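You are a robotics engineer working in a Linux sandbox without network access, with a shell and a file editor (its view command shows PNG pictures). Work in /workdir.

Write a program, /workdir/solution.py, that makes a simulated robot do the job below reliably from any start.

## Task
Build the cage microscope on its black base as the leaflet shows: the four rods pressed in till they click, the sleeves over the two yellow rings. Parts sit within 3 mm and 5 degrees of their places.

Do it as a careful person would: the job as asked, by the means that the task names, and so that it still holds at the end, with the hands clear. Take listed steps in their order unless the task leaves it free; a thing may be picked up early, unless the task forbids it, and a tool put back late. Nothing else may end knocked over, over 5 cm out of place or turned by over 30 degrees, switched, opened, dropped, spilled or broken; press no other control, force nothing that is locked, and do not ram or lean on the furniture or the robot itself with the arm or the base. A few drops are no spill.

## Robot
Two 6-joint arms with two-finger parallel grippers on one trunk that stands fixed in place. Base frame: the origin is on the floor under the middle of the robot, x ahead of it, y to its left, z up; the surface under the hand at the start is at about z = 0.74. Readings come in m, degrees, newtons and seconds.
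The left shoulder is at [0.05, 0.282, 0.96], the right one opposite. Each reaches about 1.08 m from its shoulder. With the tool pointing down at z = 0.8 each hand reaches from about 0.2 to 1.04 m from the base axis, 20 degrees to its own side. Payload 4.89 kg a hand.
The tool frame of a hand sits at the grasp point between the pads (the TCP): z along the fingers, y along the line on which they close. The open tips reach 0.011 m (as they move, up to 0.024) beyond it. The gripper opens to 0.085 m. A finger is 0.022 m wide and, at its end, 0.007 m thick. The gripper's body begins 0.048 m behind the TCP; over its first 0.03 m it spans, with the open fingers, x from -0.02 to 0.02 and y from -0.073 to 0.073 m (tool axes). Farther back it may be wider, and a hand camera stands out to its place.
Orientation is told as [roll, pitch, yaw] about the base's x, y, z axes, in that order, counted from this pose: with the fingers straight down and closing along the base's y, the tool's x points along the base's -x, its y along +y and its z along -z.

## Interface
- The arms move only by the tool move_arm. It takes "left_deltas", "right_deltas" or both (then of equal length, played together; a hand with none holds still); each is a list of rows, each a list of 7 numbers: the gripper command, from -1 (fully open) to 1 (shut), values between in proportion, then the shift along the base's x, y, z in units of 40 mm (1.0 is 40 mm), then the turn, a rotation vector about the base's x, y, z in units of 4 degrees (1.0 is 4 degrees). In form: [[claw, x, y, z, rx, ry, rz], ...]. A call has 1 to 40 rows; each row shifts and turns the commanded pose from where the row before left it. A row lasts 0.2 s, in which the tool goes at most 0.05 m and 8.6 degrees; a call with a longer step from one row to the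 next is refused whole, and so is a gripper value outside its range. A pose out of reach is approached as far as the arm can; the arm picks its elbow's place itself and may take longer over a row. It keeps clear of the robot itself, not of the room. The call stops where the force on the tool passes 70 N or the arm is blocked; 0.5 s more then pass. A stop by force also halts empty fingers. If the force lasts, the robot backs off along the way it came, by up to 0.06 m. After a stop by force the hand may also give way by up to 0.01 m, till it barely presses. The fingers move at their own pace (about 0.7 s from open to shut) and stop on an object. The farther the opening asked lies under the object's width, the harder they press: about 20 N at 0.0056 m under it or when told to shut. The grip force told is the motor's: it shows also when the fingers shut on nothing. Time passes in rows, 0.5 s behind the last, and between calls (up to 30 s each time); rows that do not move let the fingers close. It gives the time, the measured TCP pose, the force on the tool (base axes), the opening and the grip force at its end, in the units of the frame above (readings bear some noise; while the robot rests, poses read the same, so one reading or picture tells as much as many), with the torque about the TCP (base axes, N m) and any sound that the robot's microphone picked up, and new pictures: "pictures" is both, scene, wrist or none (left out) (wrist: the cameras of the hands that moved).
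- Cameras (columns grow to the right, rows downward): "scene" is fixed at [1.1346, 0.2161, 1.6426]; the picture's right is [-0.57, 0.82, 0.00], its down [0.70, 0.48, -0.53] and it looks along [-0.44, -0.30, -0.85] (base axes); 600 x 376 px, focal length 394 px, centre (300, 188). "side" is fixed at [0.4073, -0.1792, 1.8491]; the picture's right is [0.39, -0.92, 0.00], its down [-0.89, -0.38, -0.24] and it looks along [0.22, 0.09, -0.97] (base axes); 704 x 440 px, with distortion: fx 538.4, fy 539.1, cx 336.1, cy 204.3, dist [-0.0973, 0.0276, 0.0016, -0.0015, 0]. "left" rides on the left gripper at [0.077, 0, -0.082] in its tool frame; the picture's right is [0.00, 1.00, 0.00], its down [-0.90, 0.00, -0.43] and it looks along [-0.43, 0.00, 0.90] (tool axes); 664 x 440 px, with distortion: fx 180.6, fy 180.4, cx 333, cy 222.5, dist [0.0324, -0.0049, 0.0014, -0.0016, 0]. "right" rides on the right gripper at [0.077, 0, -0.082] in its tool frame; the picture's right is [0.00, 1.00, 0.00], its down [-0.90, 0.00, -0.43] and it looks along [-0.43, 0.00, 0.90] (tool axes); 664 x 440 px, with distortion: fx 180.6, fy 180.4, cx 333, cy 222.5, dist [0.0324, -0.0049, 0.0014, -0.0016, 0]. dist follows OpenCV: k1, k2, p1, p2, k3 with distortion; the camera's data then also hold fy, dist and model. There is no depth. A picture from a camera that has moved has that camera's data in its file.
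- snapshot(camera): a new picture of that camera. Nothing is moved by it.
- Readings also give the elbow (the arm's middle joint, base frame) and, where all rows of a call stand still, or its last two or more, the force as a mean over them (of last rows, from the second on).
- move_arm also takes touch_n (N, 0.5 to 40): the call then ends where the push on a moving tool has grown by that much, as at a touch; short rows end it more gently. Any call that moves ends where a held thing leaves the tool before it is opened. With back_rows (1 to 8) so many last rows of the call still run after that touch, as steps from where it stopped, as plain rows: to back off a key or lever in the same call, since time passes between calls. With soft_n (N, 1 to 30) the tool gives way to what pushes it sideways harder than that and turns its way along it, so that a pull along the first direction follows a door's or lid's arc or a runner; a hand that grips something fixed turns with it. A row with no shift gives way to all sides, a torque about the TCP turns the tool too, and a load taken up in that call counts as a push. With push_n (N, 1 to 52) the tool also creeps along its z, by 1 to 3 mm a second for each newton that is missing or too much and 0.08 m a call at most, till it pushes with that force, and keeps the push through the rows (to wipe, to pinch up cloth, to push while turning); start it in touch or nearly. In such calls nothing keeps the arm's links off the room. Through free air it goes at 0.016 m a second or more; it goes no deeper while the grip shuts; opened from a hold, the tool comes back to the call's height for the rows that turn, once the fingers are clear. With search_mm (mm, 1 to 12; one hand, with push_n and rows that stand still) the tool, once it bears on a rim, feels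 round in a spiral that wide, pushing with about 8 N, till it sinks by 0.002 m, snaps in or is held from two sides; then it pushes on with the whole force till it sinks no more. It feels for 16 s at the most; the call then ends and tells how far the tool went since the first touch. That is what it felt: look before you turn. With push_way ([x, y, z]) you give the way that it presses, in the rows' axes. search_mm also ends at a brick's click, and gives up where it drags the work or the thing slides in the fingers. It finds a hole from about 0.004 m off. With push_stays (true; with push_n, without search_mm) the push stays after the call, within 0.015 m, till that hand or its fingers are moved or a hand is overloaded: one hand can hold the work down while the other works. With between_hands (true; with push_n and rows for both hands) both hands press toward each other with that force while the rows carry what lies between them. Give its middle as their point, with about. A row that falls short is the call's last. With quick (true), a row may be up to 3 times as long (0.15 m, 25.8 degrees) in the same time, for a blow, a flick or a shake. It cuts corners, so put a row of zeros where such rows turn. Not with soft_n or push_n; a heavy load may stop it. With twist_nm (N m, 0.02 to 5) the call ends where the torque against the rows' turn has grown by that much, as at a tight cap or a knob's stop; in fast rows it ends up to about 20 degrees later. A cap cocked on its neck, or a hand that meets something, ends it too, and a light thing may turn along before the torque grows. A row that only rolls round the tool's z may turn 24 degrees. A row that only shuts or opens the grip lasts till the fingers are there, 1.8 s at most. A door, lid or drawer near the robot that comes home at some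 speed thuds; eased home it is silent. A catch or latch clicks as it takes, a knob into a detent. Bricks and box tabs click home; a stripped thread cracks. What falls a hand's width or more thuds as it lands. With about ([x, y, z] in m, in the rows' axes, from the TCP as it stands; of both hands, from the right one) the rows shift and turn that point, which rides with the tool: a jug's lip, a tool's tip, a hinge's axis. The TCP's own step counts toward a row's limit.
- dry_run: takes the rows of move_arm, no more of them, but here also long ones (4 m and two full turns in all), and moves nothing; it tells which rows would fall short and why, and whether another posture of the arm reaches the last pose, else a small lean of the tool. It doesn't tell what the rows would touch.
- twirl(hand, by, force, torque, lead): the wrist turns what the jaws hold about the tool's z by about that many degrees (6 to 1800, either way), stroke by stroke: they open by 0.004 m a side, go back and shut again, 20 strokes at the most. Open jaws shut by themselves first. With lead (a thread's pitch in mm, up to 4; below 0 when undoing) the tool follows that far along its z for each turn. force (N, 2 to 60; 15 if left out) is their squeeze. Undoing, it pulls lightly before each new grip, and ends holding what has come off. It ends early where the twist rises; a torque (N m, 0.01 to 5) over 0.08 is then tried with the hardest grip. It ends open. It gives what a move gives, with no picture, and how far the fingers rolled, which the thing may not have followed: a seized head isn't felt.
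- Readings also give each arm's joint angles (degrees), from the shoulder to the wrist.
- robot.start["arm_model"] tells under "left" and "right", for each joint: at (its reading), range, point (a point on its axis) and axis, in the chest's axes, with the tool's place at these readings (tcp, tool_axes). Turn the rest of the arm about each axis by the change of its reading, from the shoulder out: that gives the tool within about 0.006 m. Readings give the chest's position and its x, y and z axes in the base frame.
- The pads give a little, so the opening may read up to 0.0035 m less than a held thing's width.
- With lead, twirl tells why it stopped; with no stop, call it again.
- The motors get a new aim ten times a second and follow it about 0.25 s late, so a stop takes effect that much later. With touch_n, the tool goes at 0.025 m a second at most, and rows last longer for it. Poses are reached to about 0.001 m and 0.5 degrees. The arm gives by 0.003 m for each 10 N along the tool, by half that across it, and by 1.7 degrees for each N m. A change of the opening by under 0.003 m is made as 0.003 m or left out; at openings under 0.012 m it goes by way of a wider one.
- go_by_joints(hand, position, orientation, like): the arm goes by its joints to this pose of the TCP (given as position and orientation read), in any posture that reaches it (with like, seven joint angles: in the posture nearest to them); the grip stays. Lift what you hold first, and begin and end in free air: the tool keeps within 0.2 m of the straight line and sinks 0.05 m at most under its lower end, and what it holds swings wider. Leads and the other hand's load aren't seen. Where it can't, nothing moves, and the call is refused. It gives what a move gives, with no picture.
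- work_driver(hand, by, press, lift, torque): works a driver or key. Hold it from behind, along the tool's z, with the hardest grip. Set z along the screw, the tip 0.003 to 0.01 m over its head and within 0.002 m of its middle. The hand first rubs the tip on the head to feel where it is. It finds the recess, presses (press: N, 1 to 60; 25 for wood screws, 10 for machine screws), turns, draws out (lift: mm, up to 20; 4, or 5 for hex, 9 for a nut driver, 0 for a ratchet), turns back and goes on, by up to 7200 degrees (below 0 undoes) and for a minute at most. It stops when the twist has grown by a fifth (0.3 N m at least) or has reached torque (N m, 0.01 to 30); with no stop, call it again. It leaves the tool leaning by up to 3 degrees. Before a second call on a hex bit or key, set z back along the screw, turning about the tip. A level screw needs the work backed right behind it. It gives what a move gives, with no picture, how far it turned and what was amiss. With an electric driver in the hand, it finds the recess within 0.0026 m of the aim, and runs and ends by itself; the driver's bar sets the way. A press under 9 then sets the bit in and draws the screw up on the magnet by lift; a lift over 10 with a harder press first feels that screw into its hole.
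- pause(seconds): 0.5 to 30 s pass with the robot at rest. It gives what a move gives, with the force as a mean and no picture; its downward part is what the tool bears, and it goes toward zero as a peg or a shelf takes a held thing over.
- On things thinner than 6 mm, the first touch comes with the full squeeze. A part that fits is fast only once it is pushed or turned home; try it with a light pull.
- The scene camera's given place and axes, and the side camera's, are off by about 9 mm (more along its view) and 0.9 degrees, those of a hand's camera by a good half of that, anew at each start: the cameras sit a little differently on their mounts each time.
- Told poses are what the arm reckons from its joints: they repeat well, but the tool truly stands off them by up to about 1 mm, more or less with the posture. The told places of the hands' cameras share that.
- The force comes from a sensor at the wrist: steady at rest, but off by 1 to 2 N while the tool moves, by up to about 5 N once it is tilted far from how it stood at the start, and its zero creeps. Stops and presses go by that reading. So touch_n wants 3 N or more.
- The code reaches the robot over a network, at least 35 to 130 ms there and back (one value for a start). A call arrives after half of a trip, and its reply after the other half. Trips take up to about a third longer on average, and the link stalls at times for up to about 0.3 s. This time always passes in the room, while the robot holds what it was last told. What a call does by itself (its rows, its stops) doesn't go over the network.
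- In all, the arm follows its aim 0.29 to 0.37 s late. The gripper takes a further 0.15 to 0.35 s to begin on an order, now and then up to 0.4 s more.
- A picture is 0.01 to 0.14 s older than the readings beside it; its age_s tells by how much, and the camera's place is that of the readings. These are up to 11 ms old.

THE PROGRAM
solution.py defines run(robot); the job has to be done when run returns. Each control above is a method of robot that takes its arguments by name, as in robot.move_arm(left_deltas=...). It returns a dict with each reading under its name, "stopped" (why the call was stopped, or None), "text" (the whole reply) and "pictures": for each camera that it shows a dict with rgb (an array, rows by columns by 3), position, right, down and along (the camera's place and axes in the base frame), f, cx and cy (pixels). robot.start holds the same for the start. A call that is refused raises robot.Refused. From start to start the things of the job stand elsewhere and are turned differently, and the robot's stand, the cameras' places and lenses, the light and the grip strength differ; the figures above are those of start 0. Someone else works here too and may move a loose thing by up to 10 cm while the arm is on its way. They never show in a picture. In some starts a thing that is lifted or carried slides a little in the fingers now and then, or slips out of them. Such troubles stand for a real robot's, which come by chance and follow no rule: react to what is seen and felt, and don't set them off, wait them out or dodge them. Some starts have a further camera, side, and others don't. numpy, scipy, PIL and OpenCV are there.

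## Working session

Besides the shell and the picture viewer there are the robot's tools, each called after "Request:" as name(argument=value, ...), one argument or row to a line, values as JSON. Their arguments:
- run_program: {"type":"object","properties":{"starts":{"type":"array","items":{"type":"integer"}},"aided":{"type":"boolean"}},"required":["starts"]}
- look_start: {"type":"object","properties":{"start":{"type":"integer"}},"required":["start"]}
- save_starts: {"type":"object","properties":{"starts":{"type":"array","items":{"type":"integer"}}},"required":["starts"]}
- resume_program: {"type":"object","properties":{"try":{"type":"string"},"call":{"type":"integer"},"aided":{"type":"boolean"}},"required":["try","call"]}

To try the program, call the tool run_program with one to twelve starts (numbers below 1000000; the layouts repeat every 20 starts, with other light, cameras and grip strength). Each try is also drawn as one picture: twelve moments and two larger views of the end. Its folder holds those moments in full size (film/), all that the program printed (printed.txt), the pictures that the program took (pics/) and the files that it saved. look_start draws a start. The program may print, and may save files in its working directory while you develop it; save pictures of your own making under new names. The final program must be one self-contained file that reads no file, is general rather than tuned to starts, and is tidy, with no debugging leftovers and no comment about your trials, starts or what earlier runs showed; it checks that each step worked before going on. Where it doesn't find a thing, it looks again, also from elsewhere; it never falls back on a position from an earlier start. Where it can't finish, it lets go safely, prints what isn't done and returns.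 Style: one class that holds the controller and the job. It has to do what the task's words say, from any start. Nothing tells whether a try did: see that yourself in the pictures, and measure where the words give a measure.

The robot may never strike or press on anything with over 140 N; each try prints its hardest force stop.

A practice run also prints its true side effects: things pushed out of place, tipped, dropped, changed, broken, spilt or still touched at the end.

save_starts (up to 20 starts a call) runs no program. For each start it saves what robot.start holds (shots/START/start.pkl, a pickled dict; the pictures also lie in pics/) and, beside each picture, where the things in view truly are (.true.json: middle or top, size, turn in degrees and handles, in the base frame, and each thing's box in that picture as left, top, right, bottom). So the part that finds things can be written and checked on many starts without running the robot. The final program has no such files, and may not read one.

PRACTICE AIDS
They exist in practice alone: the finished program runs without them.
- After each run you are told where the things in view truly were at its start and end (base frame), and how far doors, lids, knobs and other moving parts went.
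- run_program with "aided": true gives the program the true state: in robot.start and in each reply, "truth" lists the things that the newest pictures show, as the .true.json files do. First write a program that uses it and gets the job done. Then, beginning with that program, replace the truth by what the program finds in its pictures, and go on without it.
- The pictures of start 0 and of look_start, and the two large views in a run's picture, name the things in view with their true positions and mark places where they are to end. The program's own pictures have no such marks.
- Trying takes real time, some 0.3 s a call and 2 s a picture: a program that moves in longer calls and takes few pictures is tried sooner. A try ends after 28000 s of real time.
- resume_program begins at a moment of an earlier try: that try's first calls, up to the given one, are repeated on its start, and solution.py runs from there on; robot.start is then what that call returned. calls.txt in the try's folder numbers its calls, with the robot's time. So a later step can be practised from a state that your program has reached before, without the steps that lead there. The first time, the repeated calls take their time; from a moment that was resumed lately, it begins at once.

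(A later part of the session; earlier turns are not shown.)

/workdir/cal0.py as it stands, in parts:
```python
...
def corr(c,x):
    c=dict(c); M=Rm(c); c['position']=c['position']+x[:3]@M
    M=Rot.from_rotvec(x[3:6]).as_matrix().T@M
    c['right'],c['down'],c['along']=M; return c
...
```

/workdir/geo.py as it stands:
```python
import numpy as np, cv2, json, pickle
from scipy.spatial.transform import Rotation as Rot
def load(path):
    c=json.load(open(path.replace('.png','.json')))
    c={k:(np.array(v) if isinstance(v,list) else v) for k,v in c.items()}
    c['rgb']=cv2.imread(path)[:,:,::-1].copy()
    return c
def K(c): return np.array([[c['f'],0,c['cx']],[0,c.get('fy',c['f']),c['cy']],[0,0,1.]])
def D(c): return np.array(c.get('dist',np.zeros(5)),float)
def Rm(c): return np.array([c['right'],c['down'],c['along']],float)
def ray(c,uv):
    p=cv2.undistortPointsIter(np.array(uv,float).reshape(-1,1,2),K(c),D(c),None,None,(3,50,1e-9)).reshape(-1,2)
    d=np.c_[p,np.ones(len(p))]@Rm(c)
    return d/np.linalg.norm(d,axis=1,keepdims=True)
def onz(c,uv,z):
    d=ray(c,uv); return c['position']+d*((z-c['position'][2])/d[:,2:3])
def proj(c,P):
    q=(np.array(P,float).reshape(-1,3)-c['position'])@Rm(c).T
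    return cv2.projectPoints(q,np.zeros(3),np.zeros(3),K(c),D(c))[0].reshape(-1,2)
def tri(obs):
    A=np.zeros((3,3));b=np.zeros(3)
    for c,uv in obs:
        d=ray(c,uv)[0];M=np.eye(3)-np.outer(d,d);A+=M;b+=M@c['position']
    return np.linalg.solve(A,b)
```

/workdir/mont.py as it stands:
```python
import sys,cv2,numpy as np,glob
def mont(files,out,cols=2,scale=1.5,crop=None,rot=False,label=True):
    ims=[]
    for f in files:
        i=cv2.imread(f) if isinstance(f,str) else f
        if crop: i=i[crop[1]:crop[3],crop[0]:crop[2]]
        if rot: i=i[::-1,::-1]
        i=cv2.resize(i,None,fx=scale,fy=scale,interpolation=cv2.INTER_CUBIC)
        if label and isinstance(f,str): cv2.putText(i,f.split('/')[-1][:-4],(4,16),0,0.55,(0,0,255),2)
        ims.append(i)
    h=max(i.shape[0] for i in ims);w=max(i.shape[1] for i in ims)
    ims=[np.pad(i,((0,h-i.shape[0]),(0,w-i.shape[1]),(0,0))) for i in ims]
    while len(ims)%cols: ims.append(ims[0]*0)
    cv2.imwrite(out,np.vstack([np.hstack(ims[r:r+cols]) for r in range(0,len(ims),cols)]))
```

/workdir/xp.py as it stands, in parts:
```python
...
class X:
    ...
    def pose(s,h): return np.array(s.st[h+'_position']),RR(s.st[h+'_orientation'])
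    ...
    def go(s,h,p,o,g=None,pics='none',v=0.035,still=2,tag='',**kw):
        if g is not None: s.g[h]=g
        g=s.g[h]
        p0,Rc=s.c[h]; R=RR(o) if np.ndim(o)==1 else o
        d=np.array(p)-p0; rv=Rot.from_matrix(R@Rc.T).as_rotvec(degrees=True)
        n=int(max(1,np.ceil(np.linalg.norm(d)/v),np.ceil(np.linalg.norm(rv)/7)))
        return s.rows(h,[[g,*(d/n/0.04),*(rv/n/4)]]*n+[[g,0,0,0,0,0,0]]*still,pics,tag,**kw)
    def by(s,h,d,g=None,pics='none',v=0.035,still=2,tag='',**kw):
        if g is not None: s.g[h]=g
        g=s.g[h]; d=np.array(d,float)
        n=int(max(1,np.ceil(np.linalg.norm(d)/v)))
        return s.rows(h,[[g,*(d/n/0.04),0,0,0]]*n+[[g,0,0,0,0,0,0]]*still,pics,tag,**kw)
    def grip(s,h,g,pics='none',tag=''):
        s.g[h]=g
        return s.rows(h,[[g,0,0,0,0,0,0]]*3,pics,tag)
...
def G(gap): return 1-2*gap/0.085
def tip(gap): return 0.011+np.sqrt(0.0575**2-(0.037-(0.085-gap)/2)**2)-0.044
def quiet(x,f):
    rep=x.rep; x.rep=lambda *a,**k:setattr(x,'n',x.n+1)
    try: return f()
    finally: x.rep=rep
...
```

```bash
cd /workdir; python - <<'E'
import numpy as np,pickle,glob
np.set_printoptions(precision=2,suppress=True,linewidth=220)
L={k:np.array(v) for k,v in pickle.load(open(sorted(glob.glob('runs/*'))[-1]+'/log.pkl','rb')).items()}
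a=L['rand']; c=a[:,:3]*1e3; m=a[:,3:6]*1e3
print('err',(m-c).T)
print('err vs round sd',(m-np.round(c)).std(0),'plain',(m-c).std(0))
for q in (0.4,0.5,0.8,1,1.2): print(q,np.abs(np.exp(2j*np.pi*m/q).mean(0)))
d=np.diff(c,axis=0); print('corr with dir',[np.corrcoef(np.sign(d[:,i]),(m-c)[1:,i])[0,1] for i in range(3)])
print(a[:,6:].T)
r=L['rot'].reshape(3,3,8,9)
for i in range(3):
    for j in range(3): print(r[i,j,:,j],r[i,j,:,6+j])
for k in ('gbj','gbj2'):
    if k in L: print(k,((L[k][:,3:6]-L[k][:,:3])*1e3).T,L[k][:,6:].T)
E
```

```text
err [[ 0.71  0.11  0.18  0.78  0.66  0.47  0.57  0.26  0.31  0.38  0.47  0.59  0.58  0.3   0.46  0.62  0.12  0.    0.27  0.01  0.71 -0.16  0.58  0.29  0.84  0.4   0.79  0.74  0.25  0.28  0.47  0.25  0.55  0.4   0.46  0.37
  -0.17  0.11  0.32  0.73  0.71  0.58  0.82  0.29  0.43  0.33 -0.02 -0.31 -0.25  0.45  0.28 -0.18  0.2   0.27  0.6   0.43  0.19  0.52 -0.05 -0.15]
 [ 0.2   0.01 -0.37  0.17  0.19  0.03  0.5  -0.38 -0.1  -0.29 -0.43 -0.    0.17  0.27  0.12  0.31 -0.26  0.37  0.25 -0.11  0.04  0.22  0.69 -0.3  -0.28 -0.49  0.42  0.25 -0.4   0.6   0.07 -0.4   0.03 -0.33 -0.46  0.05
   0.35 -0.26 -0.53 -0.12  0.18  0.61 -0.23 -0.1   0.3  -0.08  0.8   0.2   0.02  0.19  0.09  0.5  -0.44  0.38  0.05  0.24 -0.21  0.17  0.37  0.13]
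 [ 0.15  0.01 -0.1  -0.11 -0.13 -0.12  0.4  -0.45 -0.03  0.14 -0.49  0.16  0.03 -0.22 -0.22 -0.52  0.13 -0.12 -0.04 -0.28  0.03 -0.46 -0.34  0.14  0.18 -0.25 -0.48  0.01 -0.1  -0.13  0.03 -0.37  0.16 -0.05 -0.18 -0.37
  -0.45  0.19 -0.11 -0.45 -0.51  0.06 -0.27 -0.51 -0.03 -0.04 -0.22  0.04 -0.06 -0.29 -0.46 -1.17  0.04 -0.8  -0.17 -0.33 -0.17 -0.05 -0.03 -0.38]]
err vs round sd [0.42 0.39 0.42] plain [0.28 0.32 0.27]
0.4 [0.1  0.08 0.14]
0.5 [0.06 0.23 0.12]
0.8 [0.11 0.06 0.15]
1 [0.17 0.12 0.21]
1.2 [0.15 0.05 0.11]
corr with dir [np.float64(-0.17260018894202464), np.float64(-0.19315668160978655), np.float64(-0.07584139492723342)]
[[ 0.   0.   0.   0.   0.   0.   0.   0.   0.   0.   0.   0.   0.   0.   0.   0.   0.   0.   0.   0.   0.   0.   0.   0.   0.   0.   0.   0.   0.   0.   0.   0.   0.   0.   0.   0.   0.   0.   0.   0.   0.   0.   0.
   0.   0.   0.   0.   0.   0.   0.   0.   0.   0.   0.   0.   0.   0.   0.   0.   0. ]
 [ 0.   0.   0.   0.   0.   0.   0.   0.   0.   0.   0.   0.   0.   0.   0.   0.   0.   0.   0.   0.   0.   0.   0.   0.   0.   0.   0.   0.   0.   0.   0.   0.   0.   0.   0.   0.   0.   0.   0.   0.   0.   0.   0.
   0.   0.   0.   0.   0.   0.   0.   0.   0.   0.   0.   0.   0.   0.   0.   0.   0. ]
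 [ 0.   0.   0.   0.   0.   0.   0.   0.   0.   0.   0.   0.   0.   0.   0.   0.   0.   0.   0.   0.  -0.1  0.   0.   0.   0.   0.   0.   0.  -0.1  0.   0.   0.   0.   0.   0.   0.   0.   0.   0.   0.   0.   0.   0.
   0.   0.   0.   0.   0.   0.   0.   0.   0.   0.   0.   0.   0.   0.   0.   0.   0. ]]
[0.1 0.2 0.3 0.4 0.5 0.6 0.7 0.8] [0.  0.  0.  0.5 0.5 0.5 0.5 0.5]
[0.1 0.2 0.3 0.4 0.5 0.6 0.7 0.8] [0.  0.  0.  0.5 0.5 0.5 0.5 0.5]
[0.1 0.2 0.3 0.4 0.5 0.6 0.7 0.8] [0.  0.  0.4 0.5 0.4 0.5 0.5 1. ]
[0.25 0.5  0.75 1.   1.25 1.5  1.75 2.  ] [0.  0.5 0.5 1.  1.  1.6 1.6 2.1]
[0.25 0.5  0.75 1.   1.25 1.5  1.75 2.  ] [0.  0.5 0.5 1.  1.  1.6 1.6 2.1]
[0.25 0.5  0.75 1.   1.25 1.5  1.75 2.  ] [-0.1  0.4  0.4  0.9  0.9  1.4  1.4  1.9]
[0.5 1.  1.5 2.  2.5 3.  3.5 4. ] [0.5 1.1 1.6 2.1 2.5 3.  3.5 4. ]
[0.5 1.  1.5 2.  2.5 3.  3.5 4. ] [0.2 0.8 1.3 1.7 2.4 2.8 3.3 3.8]
[0.5 1.  1.5 2.  2.5 3.  3.5 4. ] [0.4 0.9 1.4 1.9 2.4 2.9 3.4 3.9]
gbj [[ 0.21 -0.02 -0.3  -0.02 -0.05  0.01 -0.01 -0.35 -0.35  0.05 -0.2  -0.1   0.46 -0.28  0.18  0.33]
 [ 0.13 -0.27 -0.35  0.08  0.56 -0.19 -0.29 -0.07 -0.03  0.37  0.05 -0.22 -0.15  0.37  0.16 -0.01]
 [-0.44  0.19 -0.1  -0.22  0.19 -0.51 -0.35 -0.12  0.49 -0.31  0.04 -0.15 -0.3  -0.11  0.22  0.06]] [[0.1 0.1 0.1 0.1 0.1 0.1 0.1 0.1 0.1 0.1 0.1 0.1 0.1 0.1 0.1 0.1]
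 [0.2 0.2 0.2 0.2 0.2 0.2 0.2 0.2 0.2 0.1 0.2 0.2 0.1 0.2 0.1 0.2]
 [0.2 0.2 0.2 0.2 0.2 0.2 0.2 0.2 0.2 0.2 0.2 0.2 0.2 0.2 0.2 0.2]]
gbj2 [[ 0.41  0.08  0.    0.08 -0.15  0.01  0.09 -0.55 -0.15  0.15 -0.    0.   -0.34 -0.38 -0.02  0.33]
 [ 0.13 -0.37 -0.15  0.18 -0.44 -0.39 -0.29  0.33  0.17  0.47 -0.05 -0.12  0.05  0.37  0.46 -0.01]
 [-2.54 -2.91 -3.2  -3.02 -2.91 -2.81 -3.55 -2.62 -2.51 -2.81 -2.96 -3.15 -3.   -3.21 -2.88 -2.94]] [[0.1 0.1 0.1 0.1 0.1 0.1 0.1 0.1 0.1 0.1 0.1 0.1 0.1 0.1 0.1 0.1]
 [0.2 0.1 0.2 0.2 0.1 0.1 0.2 0.2 0.2 0.1 0.1 0.2 0.1 0.2 0.1 0.1]
 [0.2 0.2 0.2 0.2 0.2 0.2 0.2 0.2 0.2 0.2 0.2 0.2 0.2 0.2 0.2 0.2]]
```

```bash
cd /workdir; python - <<'E'
import numpy as np,pickle,glob
np.set_printoptions(precision=2,suppress=True,linewidth=220)
L={k:np.array(v) for k,v in pickle.load(open('runs/009_start13/log.pkl','rb')).items()}
a=L['rand']; c=a[:,:3]*1e3; m=a[:,3:6]*1e3
dm=np.diff(m,axis=0); dc=np.diff(c,axis=0); want=c[1:]-m[:-1]-[0.35,0.05,-0.15]
T=np.c_[np.abs(want.ravel()),np.abs(dm.ravel()),np.abs(dc.ravel()),np.tile([0,1,2],59)]
T=T[np.argsort(T[:,0])]
print(' '.join(f'{w:.2f}>{d:.1f}' for w,d,_,_ in T))
E
```

```text
0.02>0.8 0.06>0.3 0.08>0.2 0.10>0.2 0.11>0.3 0.12>0.1 0.12>0.5 0.16>0.1 0.19>0.2 0.20>1.1 0.24>1.3 0.27>0.1 0.29>0.5 0.30>0.2 0.31>0.3 0.32>0.2 0.33>1.0 0.37>0.8 0.39>1.2 0.40>0.2 0.46>1.1 0.55>0.2 0.58>1.0 0.60>0.8 0.68>1.0 0.69>0.5 0.70>0.4 0.72>0.5 0.72>0.4 0.73>1.6 0.75>0.1 0.75>0.1 0.77>1.4 0.81>0.7 0.82>1.3 0.87>0.9 0.90>0.3 0.92>0.8 0.95>1.5 0.96>1.4 0.97>0.7 0.98>1.3 1.00>0.4 1.05>1.0 1.07>0.8 1.15>0.9 1.18>2.0 1.19>1.0 1.19>0.0 1.23>0.9 1.23>0.9 1.24>1.1 1.26>2.2 1.29>2.3 1.30>1.0 1.32>0.9 1.40>1.1 1.41>1.2 1.43>0.9 1.47>1.7 1.47>0.5 1.57>1.4 1.59>1.2 1.60>1.0 1.61>1.0 1.62>1.9 1.64>1.1 1.67>2.3 1.77>1.8 1.82>1.7 1.84>1.1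 1.84>2.2 1.94>1.9 2.00>2.1 2.00>2.8 2.09>2.1 2.11>1.9 2.13>2.6 2.14>1.9 2.21>2.3 2.22>2.1 2.24>2.1 2.24>1.8 2.25>2.2 2.33>1.8 2.35>1.4 2.35>1.8 2.38>2.2 2.43>2.2 2.44>2.9 2.48>1.8 2.49>2.2 2.50>2.1 2.51>2.7 2.60>2.2 2.62>2.4 2.62>2.8 2.68>3.0 2.69>2.8 2.70>2.9 2.72>2.9 2.76>2.1 2.76>3.4 2.76>2.1 2.79>3.4 2.82>1.9 2.83>1.9 2.85>3.5 2.87>3.3 2.88>1.8 2.92>3.1 2.96>3.1 2.97>1.8 2.99>3.0 3.05>3.3 3.08>3.3 3.14>3.4 3.15>2.9 3.23>2.9 3.27>2.9 3.32>3.4 3.32>3.5 3.36>2.7 3.37>3.2 3.48>2.7 3.58>4.4 3.59>4.4 3.60>4.2 3.61>3.6 3.68>3.8 3.68>3.2 3.75>4.1 3.82>4.1 3.87>3.4 4.05>4.8 4.12>2.8 4.23>3.3 4.33>4.4 4.35>4.4 4.46>4.3 4.46>4.7 4.52>4.7 4.53>5.2 4.58>5.1 4.62>5.4 4.65>4.9 4.65>5.0 4.66>4.7 4.68>5.3 4.74>5.1 4.77>4.7 4.79>4.3 4.82>4.4 4.84>5.5 5.02>4.3 5.05>4.8 5.06>4.0 5.06>5.7 5.12>4.5 5.36>5.3 5.45>4.9 5.48>5.4 5.66>6.8 5.79>4.7 5.93>5.3 5.95>6.3 6.05>5.1 6.06>6.0 6.13>5.4 6.30>5.7 6.53>6.9 6.53>6.8 6.83>5.9 6.89>6.8 6.93>5.8 7.56>7.1 8.15>7.4
```

```bash
cd /workdir; python - <<'E'
import numpy as np,pickle,glob
np.set_printoptions(precision=2,suppress=True,linewidth=220)
L={k:np.array(v) for k,v in pickle.load(open('runs/009_start13/log.pkl','rb')).items()}
a=L['rand']; c=a[:,:3]*1e3; m=a[:,3:6]*1e3; m=m-m.mean(0)
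g=np.arange(-1.8,1.8,0.03); K=np.stack(np.meshgrid(g,g,g[g>-0.04],indexing='ij'),-1).reshape(-1,3)
K=K[np.linalg.norm(K,axis=1)>0.3]
s=np.concatenate([np.abs(np.exp(2j*np.pi*K[i:i+50000]@m.T).mean(1)) for i in range(0,len(K),50000)])
done=[]
for i in np.argsort(-s)[:3000]:
    if all(np.linalg.norm(K[i]-d)>0.25 for d in done): done.append(K[i]); print(K[i],np.linalg.norm(K[i]).round(2),s[i].round(2))
    if len(done)>7: break
e=a[:,3:6]*1e3-c; print(np.corrcoef(e.T)); print([np.corrcoef(e[1:,i],e[:-1,i])[0,1] for i in range(3)])
E
```

```text
[-1.23  0.87  1.65] 2.23 0.48
[-0.21 -0.93  0.99] 1.37 0.44
[-0.3   0.87  0.09] 0.92 0.44
[1.02 0.96 1.56] 2.1 0.43
[-1.41 -0.12  1.68] 2.2 0.42
[0.84 0.84 0.09] 1.19 0.42
[-1.53  0.99  0.99] 2.07 0.41
[-0.21  1.17  1.5 ] 1.91 0.41
[[ 1.   -0.03  0.18]
 [-0.03  1.   -0.18]
 [ 0.18 -0.18  1.  ]]
[np.float64(0.24319483736173722), np.float64(-0.06920525209755221), np.float64(-0.10326149317919639)]
```

```bash
cd /workdir; cat > solution.py <<'E'
import sys; sys.path.insert(0,'/workdir')
from xp import *
def run(robot):
    x=X(robot); rng=np.random.default_rng(0)
    B=np.array([0.6153,-0.020,0.76]); h='left'
    q=B[:2]+[0.02,-0.02]
    p=[0.6048-1.5*0.045,0.2795]
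    z=0.816+tip(0.006)
    quiet(x,lambda:x.go('right',[0.55,-0.35,1.0],[0,0,0]))
    x.go(h,[*p,0.93],[0,0,0],g=G(0.025))
    x.go(h,[*p,z],[0,0,0],pics='wrist')
    x.grip(h,1,tag='rod',pics='wrist')
    x.go(h,[*p,z+0.05],[0,0,0],v=0.015,pics='wrist')
    x.go(h,[*q,0.93],[0,0,0])
    x.go(h,[*(q+[0.015,0]),z+0.02],[0,0,0],pics='wrist')
    x.by(h,[0,0,-0.02],v=0.001,touch_n=3,still=0)
    x.by(h,[0,0,-0.02],v=0.002,touch_n=20,still=0)
    zr=x.pose(h)[0][2]
    x.by(h,[0,0,0.004])
    x.by(h,[0,0,-0.01],v=0.001,touch_n=3,still=0)
    zr=x.pose(h)[0][2]
    x.by(h,[0,0,0.003])
    x.go(h,[*q,zr+0.002],[0,0,0],pics='wrist')
    L=[]
    for k in range(70):
        t=q+rng.uniform(-.0015,.0015,2)
        c=x.c[h][0]; g=1
        rows=[[g,0,0,(zr+0.002-c[2])/0.04,0,0,0],[g,0,0,0,0,0,0],[g,*((t-c[:2])/0.04),0,0,0,0],[g,0,0,0,0,0,0]]+[[g,0,0,-0.001/0.04,0,0,0]]*4+[[g,0,0,0,0,0,0]]*2
        quiet(x,lambda:x.rows(h,rows))
        P,R=x.pose(h); T=P+R[:,2]*(zr-0.761)
        L.append([*(T[:2]-q)*1e3,(P[2]-zr)*1e3,*x.st[h+'_mean force'],*x.st[h+'_wrist_torque']])
    L=np.array(L); np.save('hop.npy',L)
    x.by(h,[0,0,0.004],pics='wrist')
E
cat > ph.py <<'E'
import numpy as np,cv2,sys
L=np.load(sys.argv[1]); im=np.full((600,1200,3),255,np.uint8); s=float(sys.argv[2]) if len(sys.argv)>2 else 120
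for o in (300,900):
    for k in range(-3,4): cv2.line(im,(int(o+k*s),0),(int(o+k*s),600),(220,220,220)); cv2.line(im,(o-300,int(300+k*s)),(o+300,int(300+k*s)),(220,220,220))
for i,r in enumerate(L):
    p=(int(300+r[0]*s),int(300-r[1]*s)); col=(0,160,0) if r[2]<-1.2 else (0,140,255) if r[2]<-0.3 else (0,0,200)
    cv2.circle(im,p,4,col,-1); cv2.putText(im,f'{r[2]:.1f}',(p[0]+4,p[1]-3),0,0.4,col,1)
    p=(p[0]+600,p[1]); cv2.circle(im,p,4,col,-1); cv2.putText(im,f'{r[5]:.1f}',(p[0]+4,p[1]-3),0,0.4,col,1)
cv2.imwrite('v/a.png',im)
E
```

```text
(no output)
```

Request:
run_program(
  starts=[13],
  aided=true,
)

```text
start 13: the program ran to its end; ended at 213 s after 84 calls; force stops 0; side effects: cm rod0 is still touched; picture: runs/010_start13/film.png
truly, at the start (base frame, m): lamp puck middle [0.714, -0.252, 0.753], turned 116.0 degrees; opal diffuser middle [0.443, -0.139, 0.745], turned -21.0 degrees; short cage sleeve middle [0.57, -0.114, 0.752], turned 134.0 degrees; short cage sleeve middle [0.534, -0.126, 0.752], turned 160.0 degrees; green cage plate middle [0.702, 0.215, 0.745], turned -170.0 degrees; short cage sleeve middle [0.592, 0.15, 0.752], turned 150.0 degrees; short cage sleeve middle [0.588, 0.113, 0.752], turned -60.0 degrees; red cage plate middle [0.47, 0.261, 0.745], turned 95.0 degrees; long cage sleeve middle [0.639, 0.232, 0.757], turned 72.0 degrees; long cage sleeve middle [0.474, 0.099, 0.757], turned -3.0 degrees; blue cage plate middle [0.688, 0.122, 0.745], turned 42.0 degrees; specimen cell middle [0.49, -0.042, 0.747], turned -21.0 degrees; cage objective middle [0.453, -0.33, 0.756], turned -78.0 degrees; draw tube middle [0.718, -0.101, 0.767], turned -170.0 degrees; cage eyepiece middle [0.475, 0.023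, 0.76], turned -170.0 degrees; eyepiece cover middle [0.501, -0.209, 0.746], turned -7.0 degrees
truly, at the end (base frame, m): lamp puck middle [0.714, -0.252, 0.753], turned 116.0 degrees; opal diffuser middle [0.443, -0.139, 0.745], turned -21.0 degrees; short cage sleeve middle [0.57, -0.114, 0.752], turned 134.0 degrees; short cage sleeve middle [0.534, -0.126, 0.752], turned 160.0 degrees; green cage plate middle [0.702, 0.215, 0.745], turned -170.0 degrees; short cage sleeve middle [0.592, 0.15, 0.752], turned 150.0 degrees; short cage sleeve middle [0.588, 0.113, 0.752], turned -60.0 degrees; red cage plate middle [0.47, 0.261, 0.745], turned 95.0 degrees; long cage sleeve middle [0.639, 0.232, 0.757], turned 72.0 degrees; long cage sleeve middle [0.474, 0.099, 0.757], turned -3.0 degrees; blue cage plate middle [0.688, 0.122, 0.745], turned 42.0 degrees; specimen cell middle [0.49, -0.042, 0.747], turned -21.0 degrees; cage objective middle [0.453, -0.33, 0.756], turned -78.0 degrees; draw tube middle [0.718, -0.101, 0.767], turned -170.0 degrees; cage eyepiece middle [0.475, 0.023, 0.76], turned -170.0 degrees; eyepiece cover middle [0.501, -0.209, 0.746], turned -7.0 degrees
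2  t=3.8 left [0.5372, 0.2794, 0.9303] [0.2, 0.1, -0.2] F [-0.11, 0.23, -0.59] T [0.02, 0.0, 0.0] gap 0.0248 grip 0.0 
3  t=5.5 left [0.5377, 0.2799, 0.8398] [0.2, 0.1, -0.2] F [0.41, 0.16, -0.52] T [-0.05, 0.01, 0.01] gap 0.0248 grip 0.2 
4 rod t=7.1 left [0.5376, 0.2799, 0.8399] [0.2, 0.1, 0.3] F [-0.05, 0.09, -0.26] T [0.0, -0.02, 0.01] gap 0.0059 grip 26.5 
5  t=9.0 left [0.5371, 0.28, 0.8905] [0.2, 0.1, 0.3] F [-0.36, -0.22, -0.65] T [0.01, 0.0, -0.02] gap 0.0059 grip 25.8 
6  t=12.1 left [0.6355, -0.0392, 0.9304] [0.1, -0.1, 0.3] F [0.1, -0.46, -0.4] T [0.03, 0.01, -0.01] gap 0.0059 grip 26.5 
7  t=13.8 left [0.6504, -0.0393, 0.8604] [0.1, -0.1, 0.3] F [-0.06, -0.16, -0.68] T [-0.03, -0.07, 0.0] gap 0.0059 grip 26.2 
8  t=16.3 left [0.6504, -0.0394, 0.8544] [0.2, -0.1, 0.3] F [-0.5, -0.1, 0.1] T [0.01, -0.05, 0.0] gap 0.0059 grip 26.1 ["stopped in row 10 (left hand): the force on the tool changed by as much as was asked; the commanded pose now lies on the row's line, as far along as the tool got"]
9  t=18.9 left [0.651, -0.0395, 0.8469] [0.1, -0.1, 0.3] F [0.0, 0.0, 1.1] T [-0.03, -0.09, 0.01] gap 0.0059 grip 26.0 ["stopped in row 10 (left hand): the force on the tool changed by as much as was asked; the commanded pose now lies on the row's line, as far along as the tool got"]
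10  t=20.2 left [0.65, -0.0392, 0.8511] [0.2, -0.1, 0.3] F [-0.28, -0.2, -0.65] T [0.03, -0.05, -0.02] gap 0.0059 grip 26.0 
11  t=22.2 left [0.65, -0.0393, 0.8473] [0.2, -0.1, 0.3] F [-0.1, -0.2, -0.5] T [0.02, -0.02, 0.0] gap 0.0059 grip 26.0 ["stopped in row 7 (left hand): the force on the tool changed by as much as was asked; the commanded pose now lies on the row's line, as far along as the tool got"]
12  t=23.5 left [0.6499, -0.0396, 0.85] [0.2, -0.1, 0.3] F [0.0, 0.0, -0.82] T [0.03, 0.02, 0.0] gap 0.0059 grip 26.4 
13  t=24.8 left [0.6358, -0.039, 0.8486] [0.2, -0.1, 0.3] F [-0.31, -0.17, -0.64] T [0.01, 0.0, -0.01] gap 0.0059 grip 26.3 
84  t=213.3 left [0.6365, -0.0393, 0.849] [0.2, -0.1, 0.3] F [-0.52, 0.46, -0.64] T [-0.05, -0.08, -0.02] gap 0.0059 grip 26.6
```

```bash
cd /workdir; python ph.py $(ls -d runs/* | tail -1)/hop.npy
```

```text
(no output)
```

View /workdir/v/a.png

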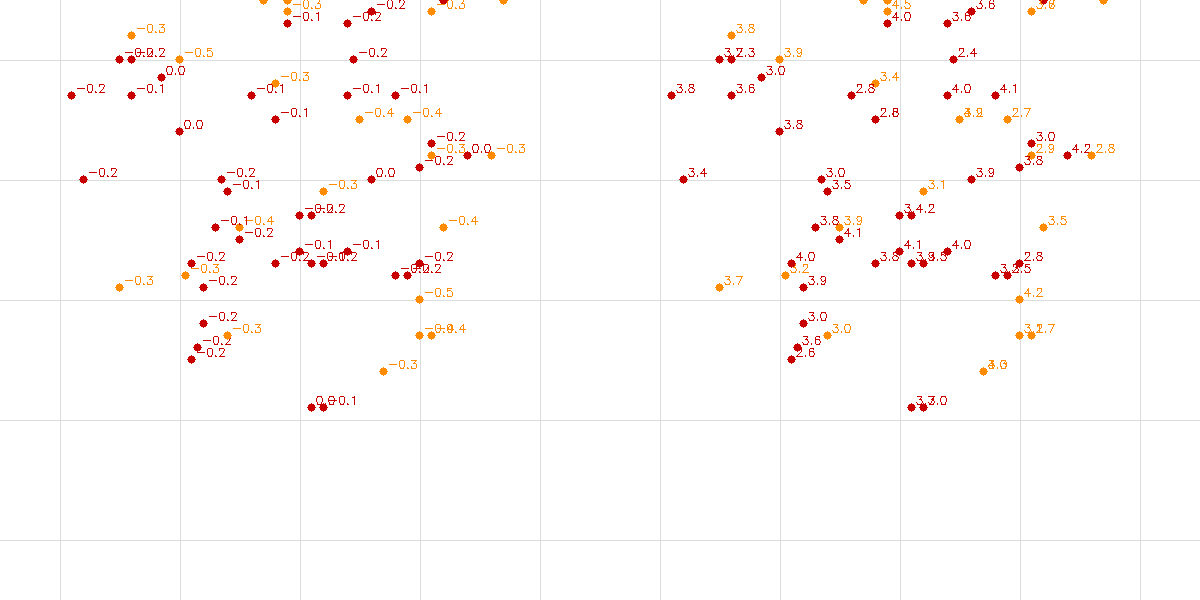

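```bash
cd /workdir; ls runs/010_start13/pics; python - <<'E'
from cal0 import *
from mont import mont
xl=np.load('cal13_left.npy'); ims=[]
for f in sorted(glob.glob('runs/010_start13/pics/*left.png'))[-3:]:
    c0=load(f); c=corr(c0,xl)
    Mt=np.array([[0,1,0],[-0.9027,0,-0.43],[-0.43,0,0.9027]]); R=Rm(c0).T@Mt; P=c0['position']-R@[0.077,0,-0.082]
    print(P,R[:,2])
    T=P+R[:,2]*(0.8473-0.7615); u=proj(c,T)[0]; x0,y0=int(u[0])-22,int(u[1])-22; S=12
    im=cv2.resize(c['rgb'][y0:y0+56,x0:x0+44,::-1],None,fx=S,fy=S,interpolation=cv2.INTER_CUBIC); im=(255*(im/255.)**0.6).astype(np.uint8); ims.append(im.copy())
    a=np.linspace(0,6.283,40); C=np.c_[np.cos(a),np.sin(a),0*a]
    def dr(X,col): cv2.polylines(im,[((proj(c,X)-[x0,y0]+0.5)*S).astype(np.int32)],False,col,1)
    H=np.array([0.6353,-0.04,0.7619]); dr(H+C*0.0032,(0,0,255)); dr(H+C*0.0083,(0,0,255)); dr(T+C*0.003,(0,255,0))
    for s in (-1,1): dr([T+[0,s*0.003,0],T+[0,s*0.003,0]-R[:,2]*0.06],(0,255,0))
    ims.append(im)
mont(ims[::2]+ims[1::2],'v/a.png',3,1)
E
```

```text
000_left.json
000_left.png
000_right.json
000_right.png
000_scene.json
000_scene.png
000_side.json
000_side.png
003_left.json
003_left.png
005_left.json
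005_left.png
006_left.json
006_left.png
009_left.json
009_left.png
016_left.json
016_left.png
114_left.json
114_left.png
[ 0.6511 -0.0394  0.8604] [ 0.0022  0.0033 -0.9999]
[ 0.6363 -0.0389  0.8482] [ 0.0017  0.0033 -0.9998]
[ 0.6371 -0.0395  0.8485] [ 0.0018  0.0034 -0.9999]
```

View /workdir/v/a.png

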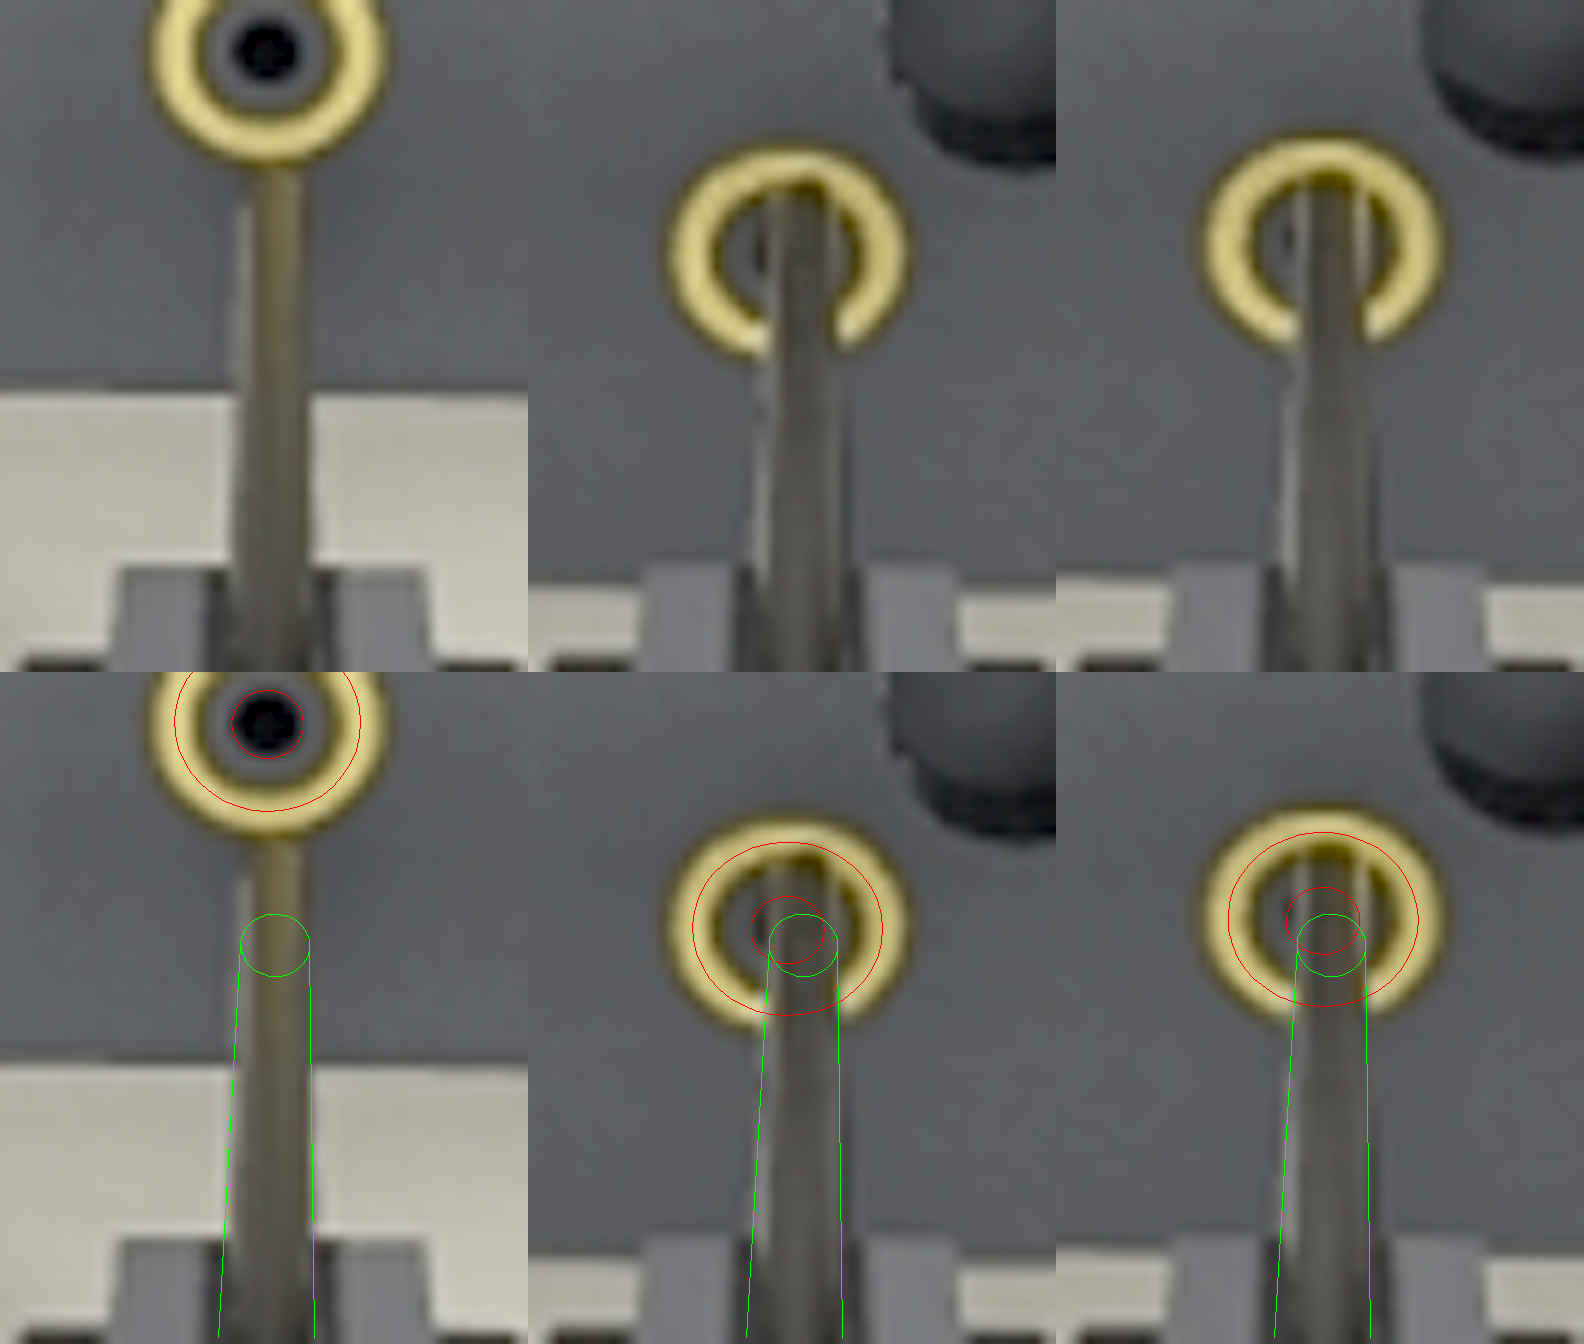

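```bash
cd /workdir; python - <<'E'
from cal0 import *
from mont import mont
xl=np.load('cal13_left.npy'); ims=[]
for f in sorted(glob.glob('runs/010_start13/pics/*left.png'))[1:4]:
    c0=load(f); c=corr(c0,xl)
    Mt=np.array([[0,1,0],[-0.9027,0,-0.43],[-0.43,0,0.9027]]); R=Rm(c0).T@Mt; P=c0['position']-R@[0.077,0,-0.082]
    print(P,R[:,2])
    T=P+R[:,2]*(0.0935); u=proj(c,T)[0]; x0,y0=int(u[0])-30,int(u[1])-30; S=8
    im=cv2.resize(c['rgb'][y0:y0+150,x0:x0+60,::-1],None,fx=S,fy=S,interpolation=cv2.INTER_CUBIC); im=(255*(im/255.)**0.8).astype(np.uint8)
    a=np.linspace(0,6.283,40); C=np.c_[np.cos(a),np.sin(a),0*a]
    def dr(X,col): cv2.polylines(im,[((proj(c,X)-[x0,y0]+0.5)*S).astype(np.int32)],False,col,1)
    dr(T+C*0.003,(0,255,0)); dr(P+R[:,2]*(P[2]-0.777)+C*0.003,(0,0,255)); dr(P+R[:,2]*(P[2]-0.88)+C*0.003,(255,0,0))
    ims.append(im)
mont(ims,'v/a.png',3,1)
E
```

```text
[0.5384 0.2799 0.8397] [-0.0004  0.0039 -0.9998]
[0.5382 0.2797 0.8398] [-0.0006  0.0041 -0.9999]
[0.5378 0.2798 0.8903] [-0.0007  0.0038 -0.9998]
```

View /workdir/v/a.png

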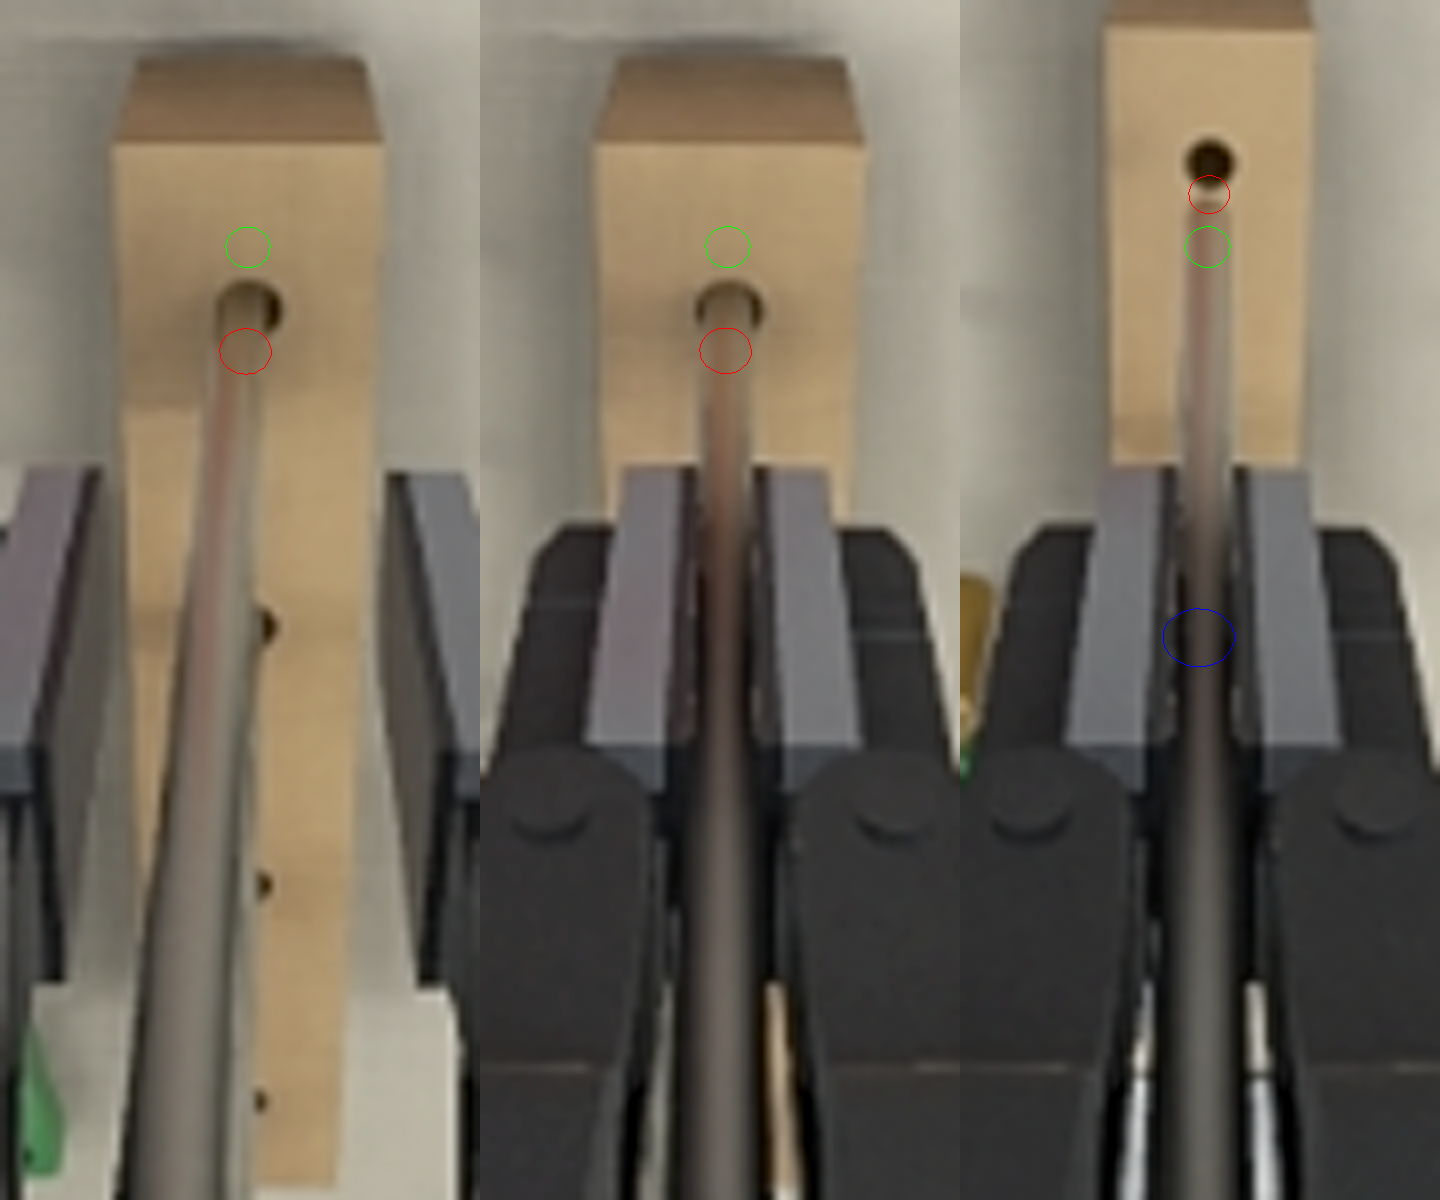

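```bash
cd /workdir; python - <<'E'
from cal0 import *
xl=np.load('cal13_left.npy'); obs=[]
for f,uv in zip(sorted(glob.glob('runs/010_start13/pics/*left.png'))[2:4],((729-480,311),(1210-960,163))):
    c0=load(f); c=corr(c0,xl)
    Mt=np.array([[0,1,0],[-0.9027,0,-0.43],[-0.43,0,0.9027]]); R=Rm(c0).T@Mt; P=c0['position']-R@[0.077,0,-0.082]
    T=P+R[:,2]*(0.0935); u=proj(c,T)[0]; x0,y0=int(u[0])-30,int(u[1])-30
    w=np.array(uv)/8-0.5+[x0,y0]; obs.append((c,w)); print(onz(c,w,0.777),onz(c,w,0.775))
print(tri(obs))
E
sed -i 's/p=\[0.6048-1.5\*0.045,0.2795\]/p=[0.5328,0.2800]/; s/t=q+rng.uniform(-.0015,.0015,2)/t=q+rng.uniform(-.002,.002,2)-(x.pose(h)[0]-x.c[h][0])[:2]*0-[0,0.001]/; s/range(70)/range(60)/' solution.py
cat >> solution.py <<'E'
    ok=L[:,2]<-1.2
    c=q+L[ok,:2].mean(0)/1e3; print('centre',L[ok,:2].mean(0),ok.sum())
    x.by(h,[*(c-x.pose(h)[0][:2]),0]); x.by(h,[0,0,-0.004])
    for j in range(30):
        x.by(h,[0,0,-0.002],still=2)
        if x.st[h+'_mean force'][2]>48: break
    x.grip(h,G(0.02),pics='wrist')
    x.by(h,[0,0,0.09],pics='both')
E
```

```text
[[0.533  0.2803 0.777 ]] [[0.534  0.2803 0.775 ]]
[[0.5328 0.2803 0.777 ]] [[0.5335 0.2803 0.775 ]]
[0.532  0.2803 0.779 ]
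```

Request:
run_program(
  starts=[13],
  aided=true,
)

```text
start 13: the program ran to its end; ended at 218 s after 97 calls; force stops 0; side effects: none; picture: runs/011_start13/film.png
truly, at the start (base frame, m): lamp puck middle [0.714, -0.252, 0.753], turned 116.0 degrees; opal diffuser middle [0.443, -0.139, 0.745], turned -21.0 degrees; short cage sleeve middle [0.57, -0.114, 0.752], turned 134.0 degrees; short cage sleeve middle [0.534, -0.126, 0.752], turned 160.0 degrees; green cage plate middle [0.702, 0.215, 0.745], turned -170.0 degrees; short cage sleeve middle [0.592, 0.15, 0.752], turned 150.0 degrees; short cage sleeve middle [0.588, 0.113, 0.752], turned -60.0 degrees; red cage plate middle [0.47, 0.261, 0.745], turned 95.0 degrees; long cage sleeve middle [0.639, 0.232, 0.757], turned 72.0 degrees; long cage sleeve middle [0.474, 0.099, 0.757], turned -3.0 degrees; blue cage plate middle [0.688, 0.122, 0.745], turned 42.0 degrees; specimen cell middle [0.49, -0.042, 0.747], turned -21.0 degrees; cage objective middle [0.453, -0.33, 0.756], turned -78.0 degrees; draw tube middle [0.718, -0.101, 0.767], turned -170.0 degrees; cage eyepiece middle [0.475, 0.023, 0.76], turned -170.0 degrees; eyepiece cover middle [0.501, -0.209, 0.746], turned -7.0 degrees
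truly, at the end (base frame, m): lamp puck middle [0.714, -0.252, 0.753], turned 116.0 degrees; opal diffuser middle [0.443, -0.139, 0.745], turned -21.0 degrees; short cage sleeve middle [0.57, -0.114, 0.752], turned 134.0 degrees; short cage sleeve middle [0.534, -0.126, 0.752], turned 160.0 degrees; green cage plate middle [0.702, 0.215, 0.745], turned -170.0 degrees; short cage sleeve middle [0.592, 0.15, 0.752], turned 150.0 degrees; short cage sleeve middle [0.588, 0.113, 0.752], turned -60.0 degrees; red cage plate middle [0.47, 0.261, 0.745], turned 95.0 degrees; long cage sleeve middle [0.639, 0.232, 0.757], turned 72.0 degrees; long cage sleeve middle [0.474, 0.099, 0.757], turned -3.0 degrees; blue cage plate middle [0.688, 0.122, 0.745], turned 42.0 degrees; specimen cell middle [0.49, -0.042, 0.747], turned -21.0 degrees; cage objective middle [0.453, -0.33, 0.756], turned -78.0 degrees; draw tube middle [0.718, -0.101, 0.767], turned -170.0 degrees; cage eyepiece middle [0.475, 0.023, 0.76], turned -170.0 degrees; eyepiece cover middle [0.501, -0.209, 0.746], turned -7.0 degrees
0.1, 0.3] F [-0.54, 0.23, -0.36] T [-0.03, -0.07, 0.0] gap 0.0059 grip 26.1 
79  t=193.0 left [0.637, -0.0402, 0.839] [0.1, -0.1, 0.3] F [-0.5, 0.26, -0.32] T [-0.07, -0.07, 0.0] gap 0.0059 grip 26.4 
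80  t=194.3 left [0.6365, -0.0402, 0.8373] [0.2, -0.4, 0.3] F [1.28, 0.44, -0.02] T [-0.04, -0.17, 0.01] gap 0.0059 grip 26.3 
81  t=195.5 left [0.6369, -0.04, 0.8353] [0.1, -0.2, 0.3] F [0.37, 0.03, -0.41] T [-0.02, -0.07, 0.0] gap 0.0059 grip 26.2 
82  t=196.8 left [0.6368, -0.04, 0.8335] [0.1, -0.1, 0.3] F [-0.05, 0.44, 0.61] T [-0.06, -0.07, 0.0] gap 0.0059 grip 26.1 
83  t=198.1 left [0.6369, -0.0401, 0.8334] [0.1, -0.1, 0.3] F [-0.81, 0.72, 4.16] T [-0.04, 0.0, 0.0] gap 0.0059 grip 26.1 
84  t=199.3 left [0.6369, -0.0403, 0.8333] [0.2, -0.1, 0.3] F [-2.03, 1.24, 8.31] T [-0.05, 0.05, 0.0] gap 0.0059 grip 25.8 
85  t=200.6 left [0.6367, -0.0404, 0.8332] [0.1, -0.3, 0.3] F [-0.64, 0.98, 11.82] T [0.0, -0.02, 0.0] gap 0.0059 grip 25.7 
86  t=201.9 left [0.6342, -0.0403, 0.8324] [0.3, -0.9, 0.3] F [-10.88, 3.53, 16.18] T [0.05, -0.44, 0.0] gap 0.0059 grip 26.3 ['heard: snap']
87  t=203.2 left [0.6342, -0.0403, 0.8324] [0.2, -0.9, 0.2] F [-12.44, 2.98, 19.47] T [0.08, -0.4, -0.02] gap 0.0059 grip 26.0 
88  t=204.5 left [0.6342, -0.0403, 0.8324] [0.2, -0.9, 0.2] F [-13.31, 3.55, 23.55] T [0.1, -0.33, -0.01] gap 0.0059 grip 26.0 
89  t=205.7 left [0.6342, -0.0403, 0.8323] [0.2, -0.9, 0.2] F [-14.21, 4.2, 27.47] T [0.12, -0.31, -0.04] gap 0.0059 grip 26.8 
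90  t=207.0 left [0.6343, -0.0403, 0.8322] [0.2, -0.9, 0.2] F [-15.13, 4.89, 31.43] T [0.12, -0.26, -0.05] gap 0.0059 grip 26.0 
91  t=208.3 left [0.6343, -0.0404, 0.8321] [0.2, -0.9, 0.1] F [-16.08, 5.55, 35.67] T [0.16, -0.22, -0.06] gap 0.0059 grip 26.0 
92  t=209.6 left [0.6344, -0.0404, 0.8321] [0.2, -0.9, 0.1] F [-17.1, 6.25, 39.68] T [0.16, -0.2, -0.06] gap 0.0059 grip 26.7 
93  t=210.8 left [0.6344, -0.0404, 0.832] [0.2, -0.9, 0.1] F [-18.07, 6.92, 43.64] T [0.23, -0.11, -0.07] gap 0.0059 grip 26.1 
94  t=212.1 left [0.6345, -0.0404, 0.8319] [0.2, -0.9, 0.1] F [-19.02, 7.59, 47.71] T [0.2, -0.09, -0.06] gap 0.0059 grip 26.0 
95  t=213.4 left [0.6345, -0.0404, 0.8319] [0.2, -0.9, 0.1] F [-17.11, 7.11, 51.2] T [0.24, -0.04, -0.08] gap 0.0059 grip 26.5 
96  t=215.9 left [0.6342, -0.0402, 0.8326] [0.2, -1.2, 0.1] F [-0.67, 0.13, 0.46] T [-0.04, -0.06, -0.01] gap 0.0199 grip 0.1 
97  t=217.6 left [0.6362, -0.0404, 0.8972] [0.0, -0.1, 0.1] F [-0.78, 0.46, -0.12] T [-0.05, -0.07, -0.02] gap 0.0199 grip 0.0
```

```bash
cd /workdir; python ph.py $(ls -d runs/* | tail -1)/hop.npy 100
```

```text
(no output)
```

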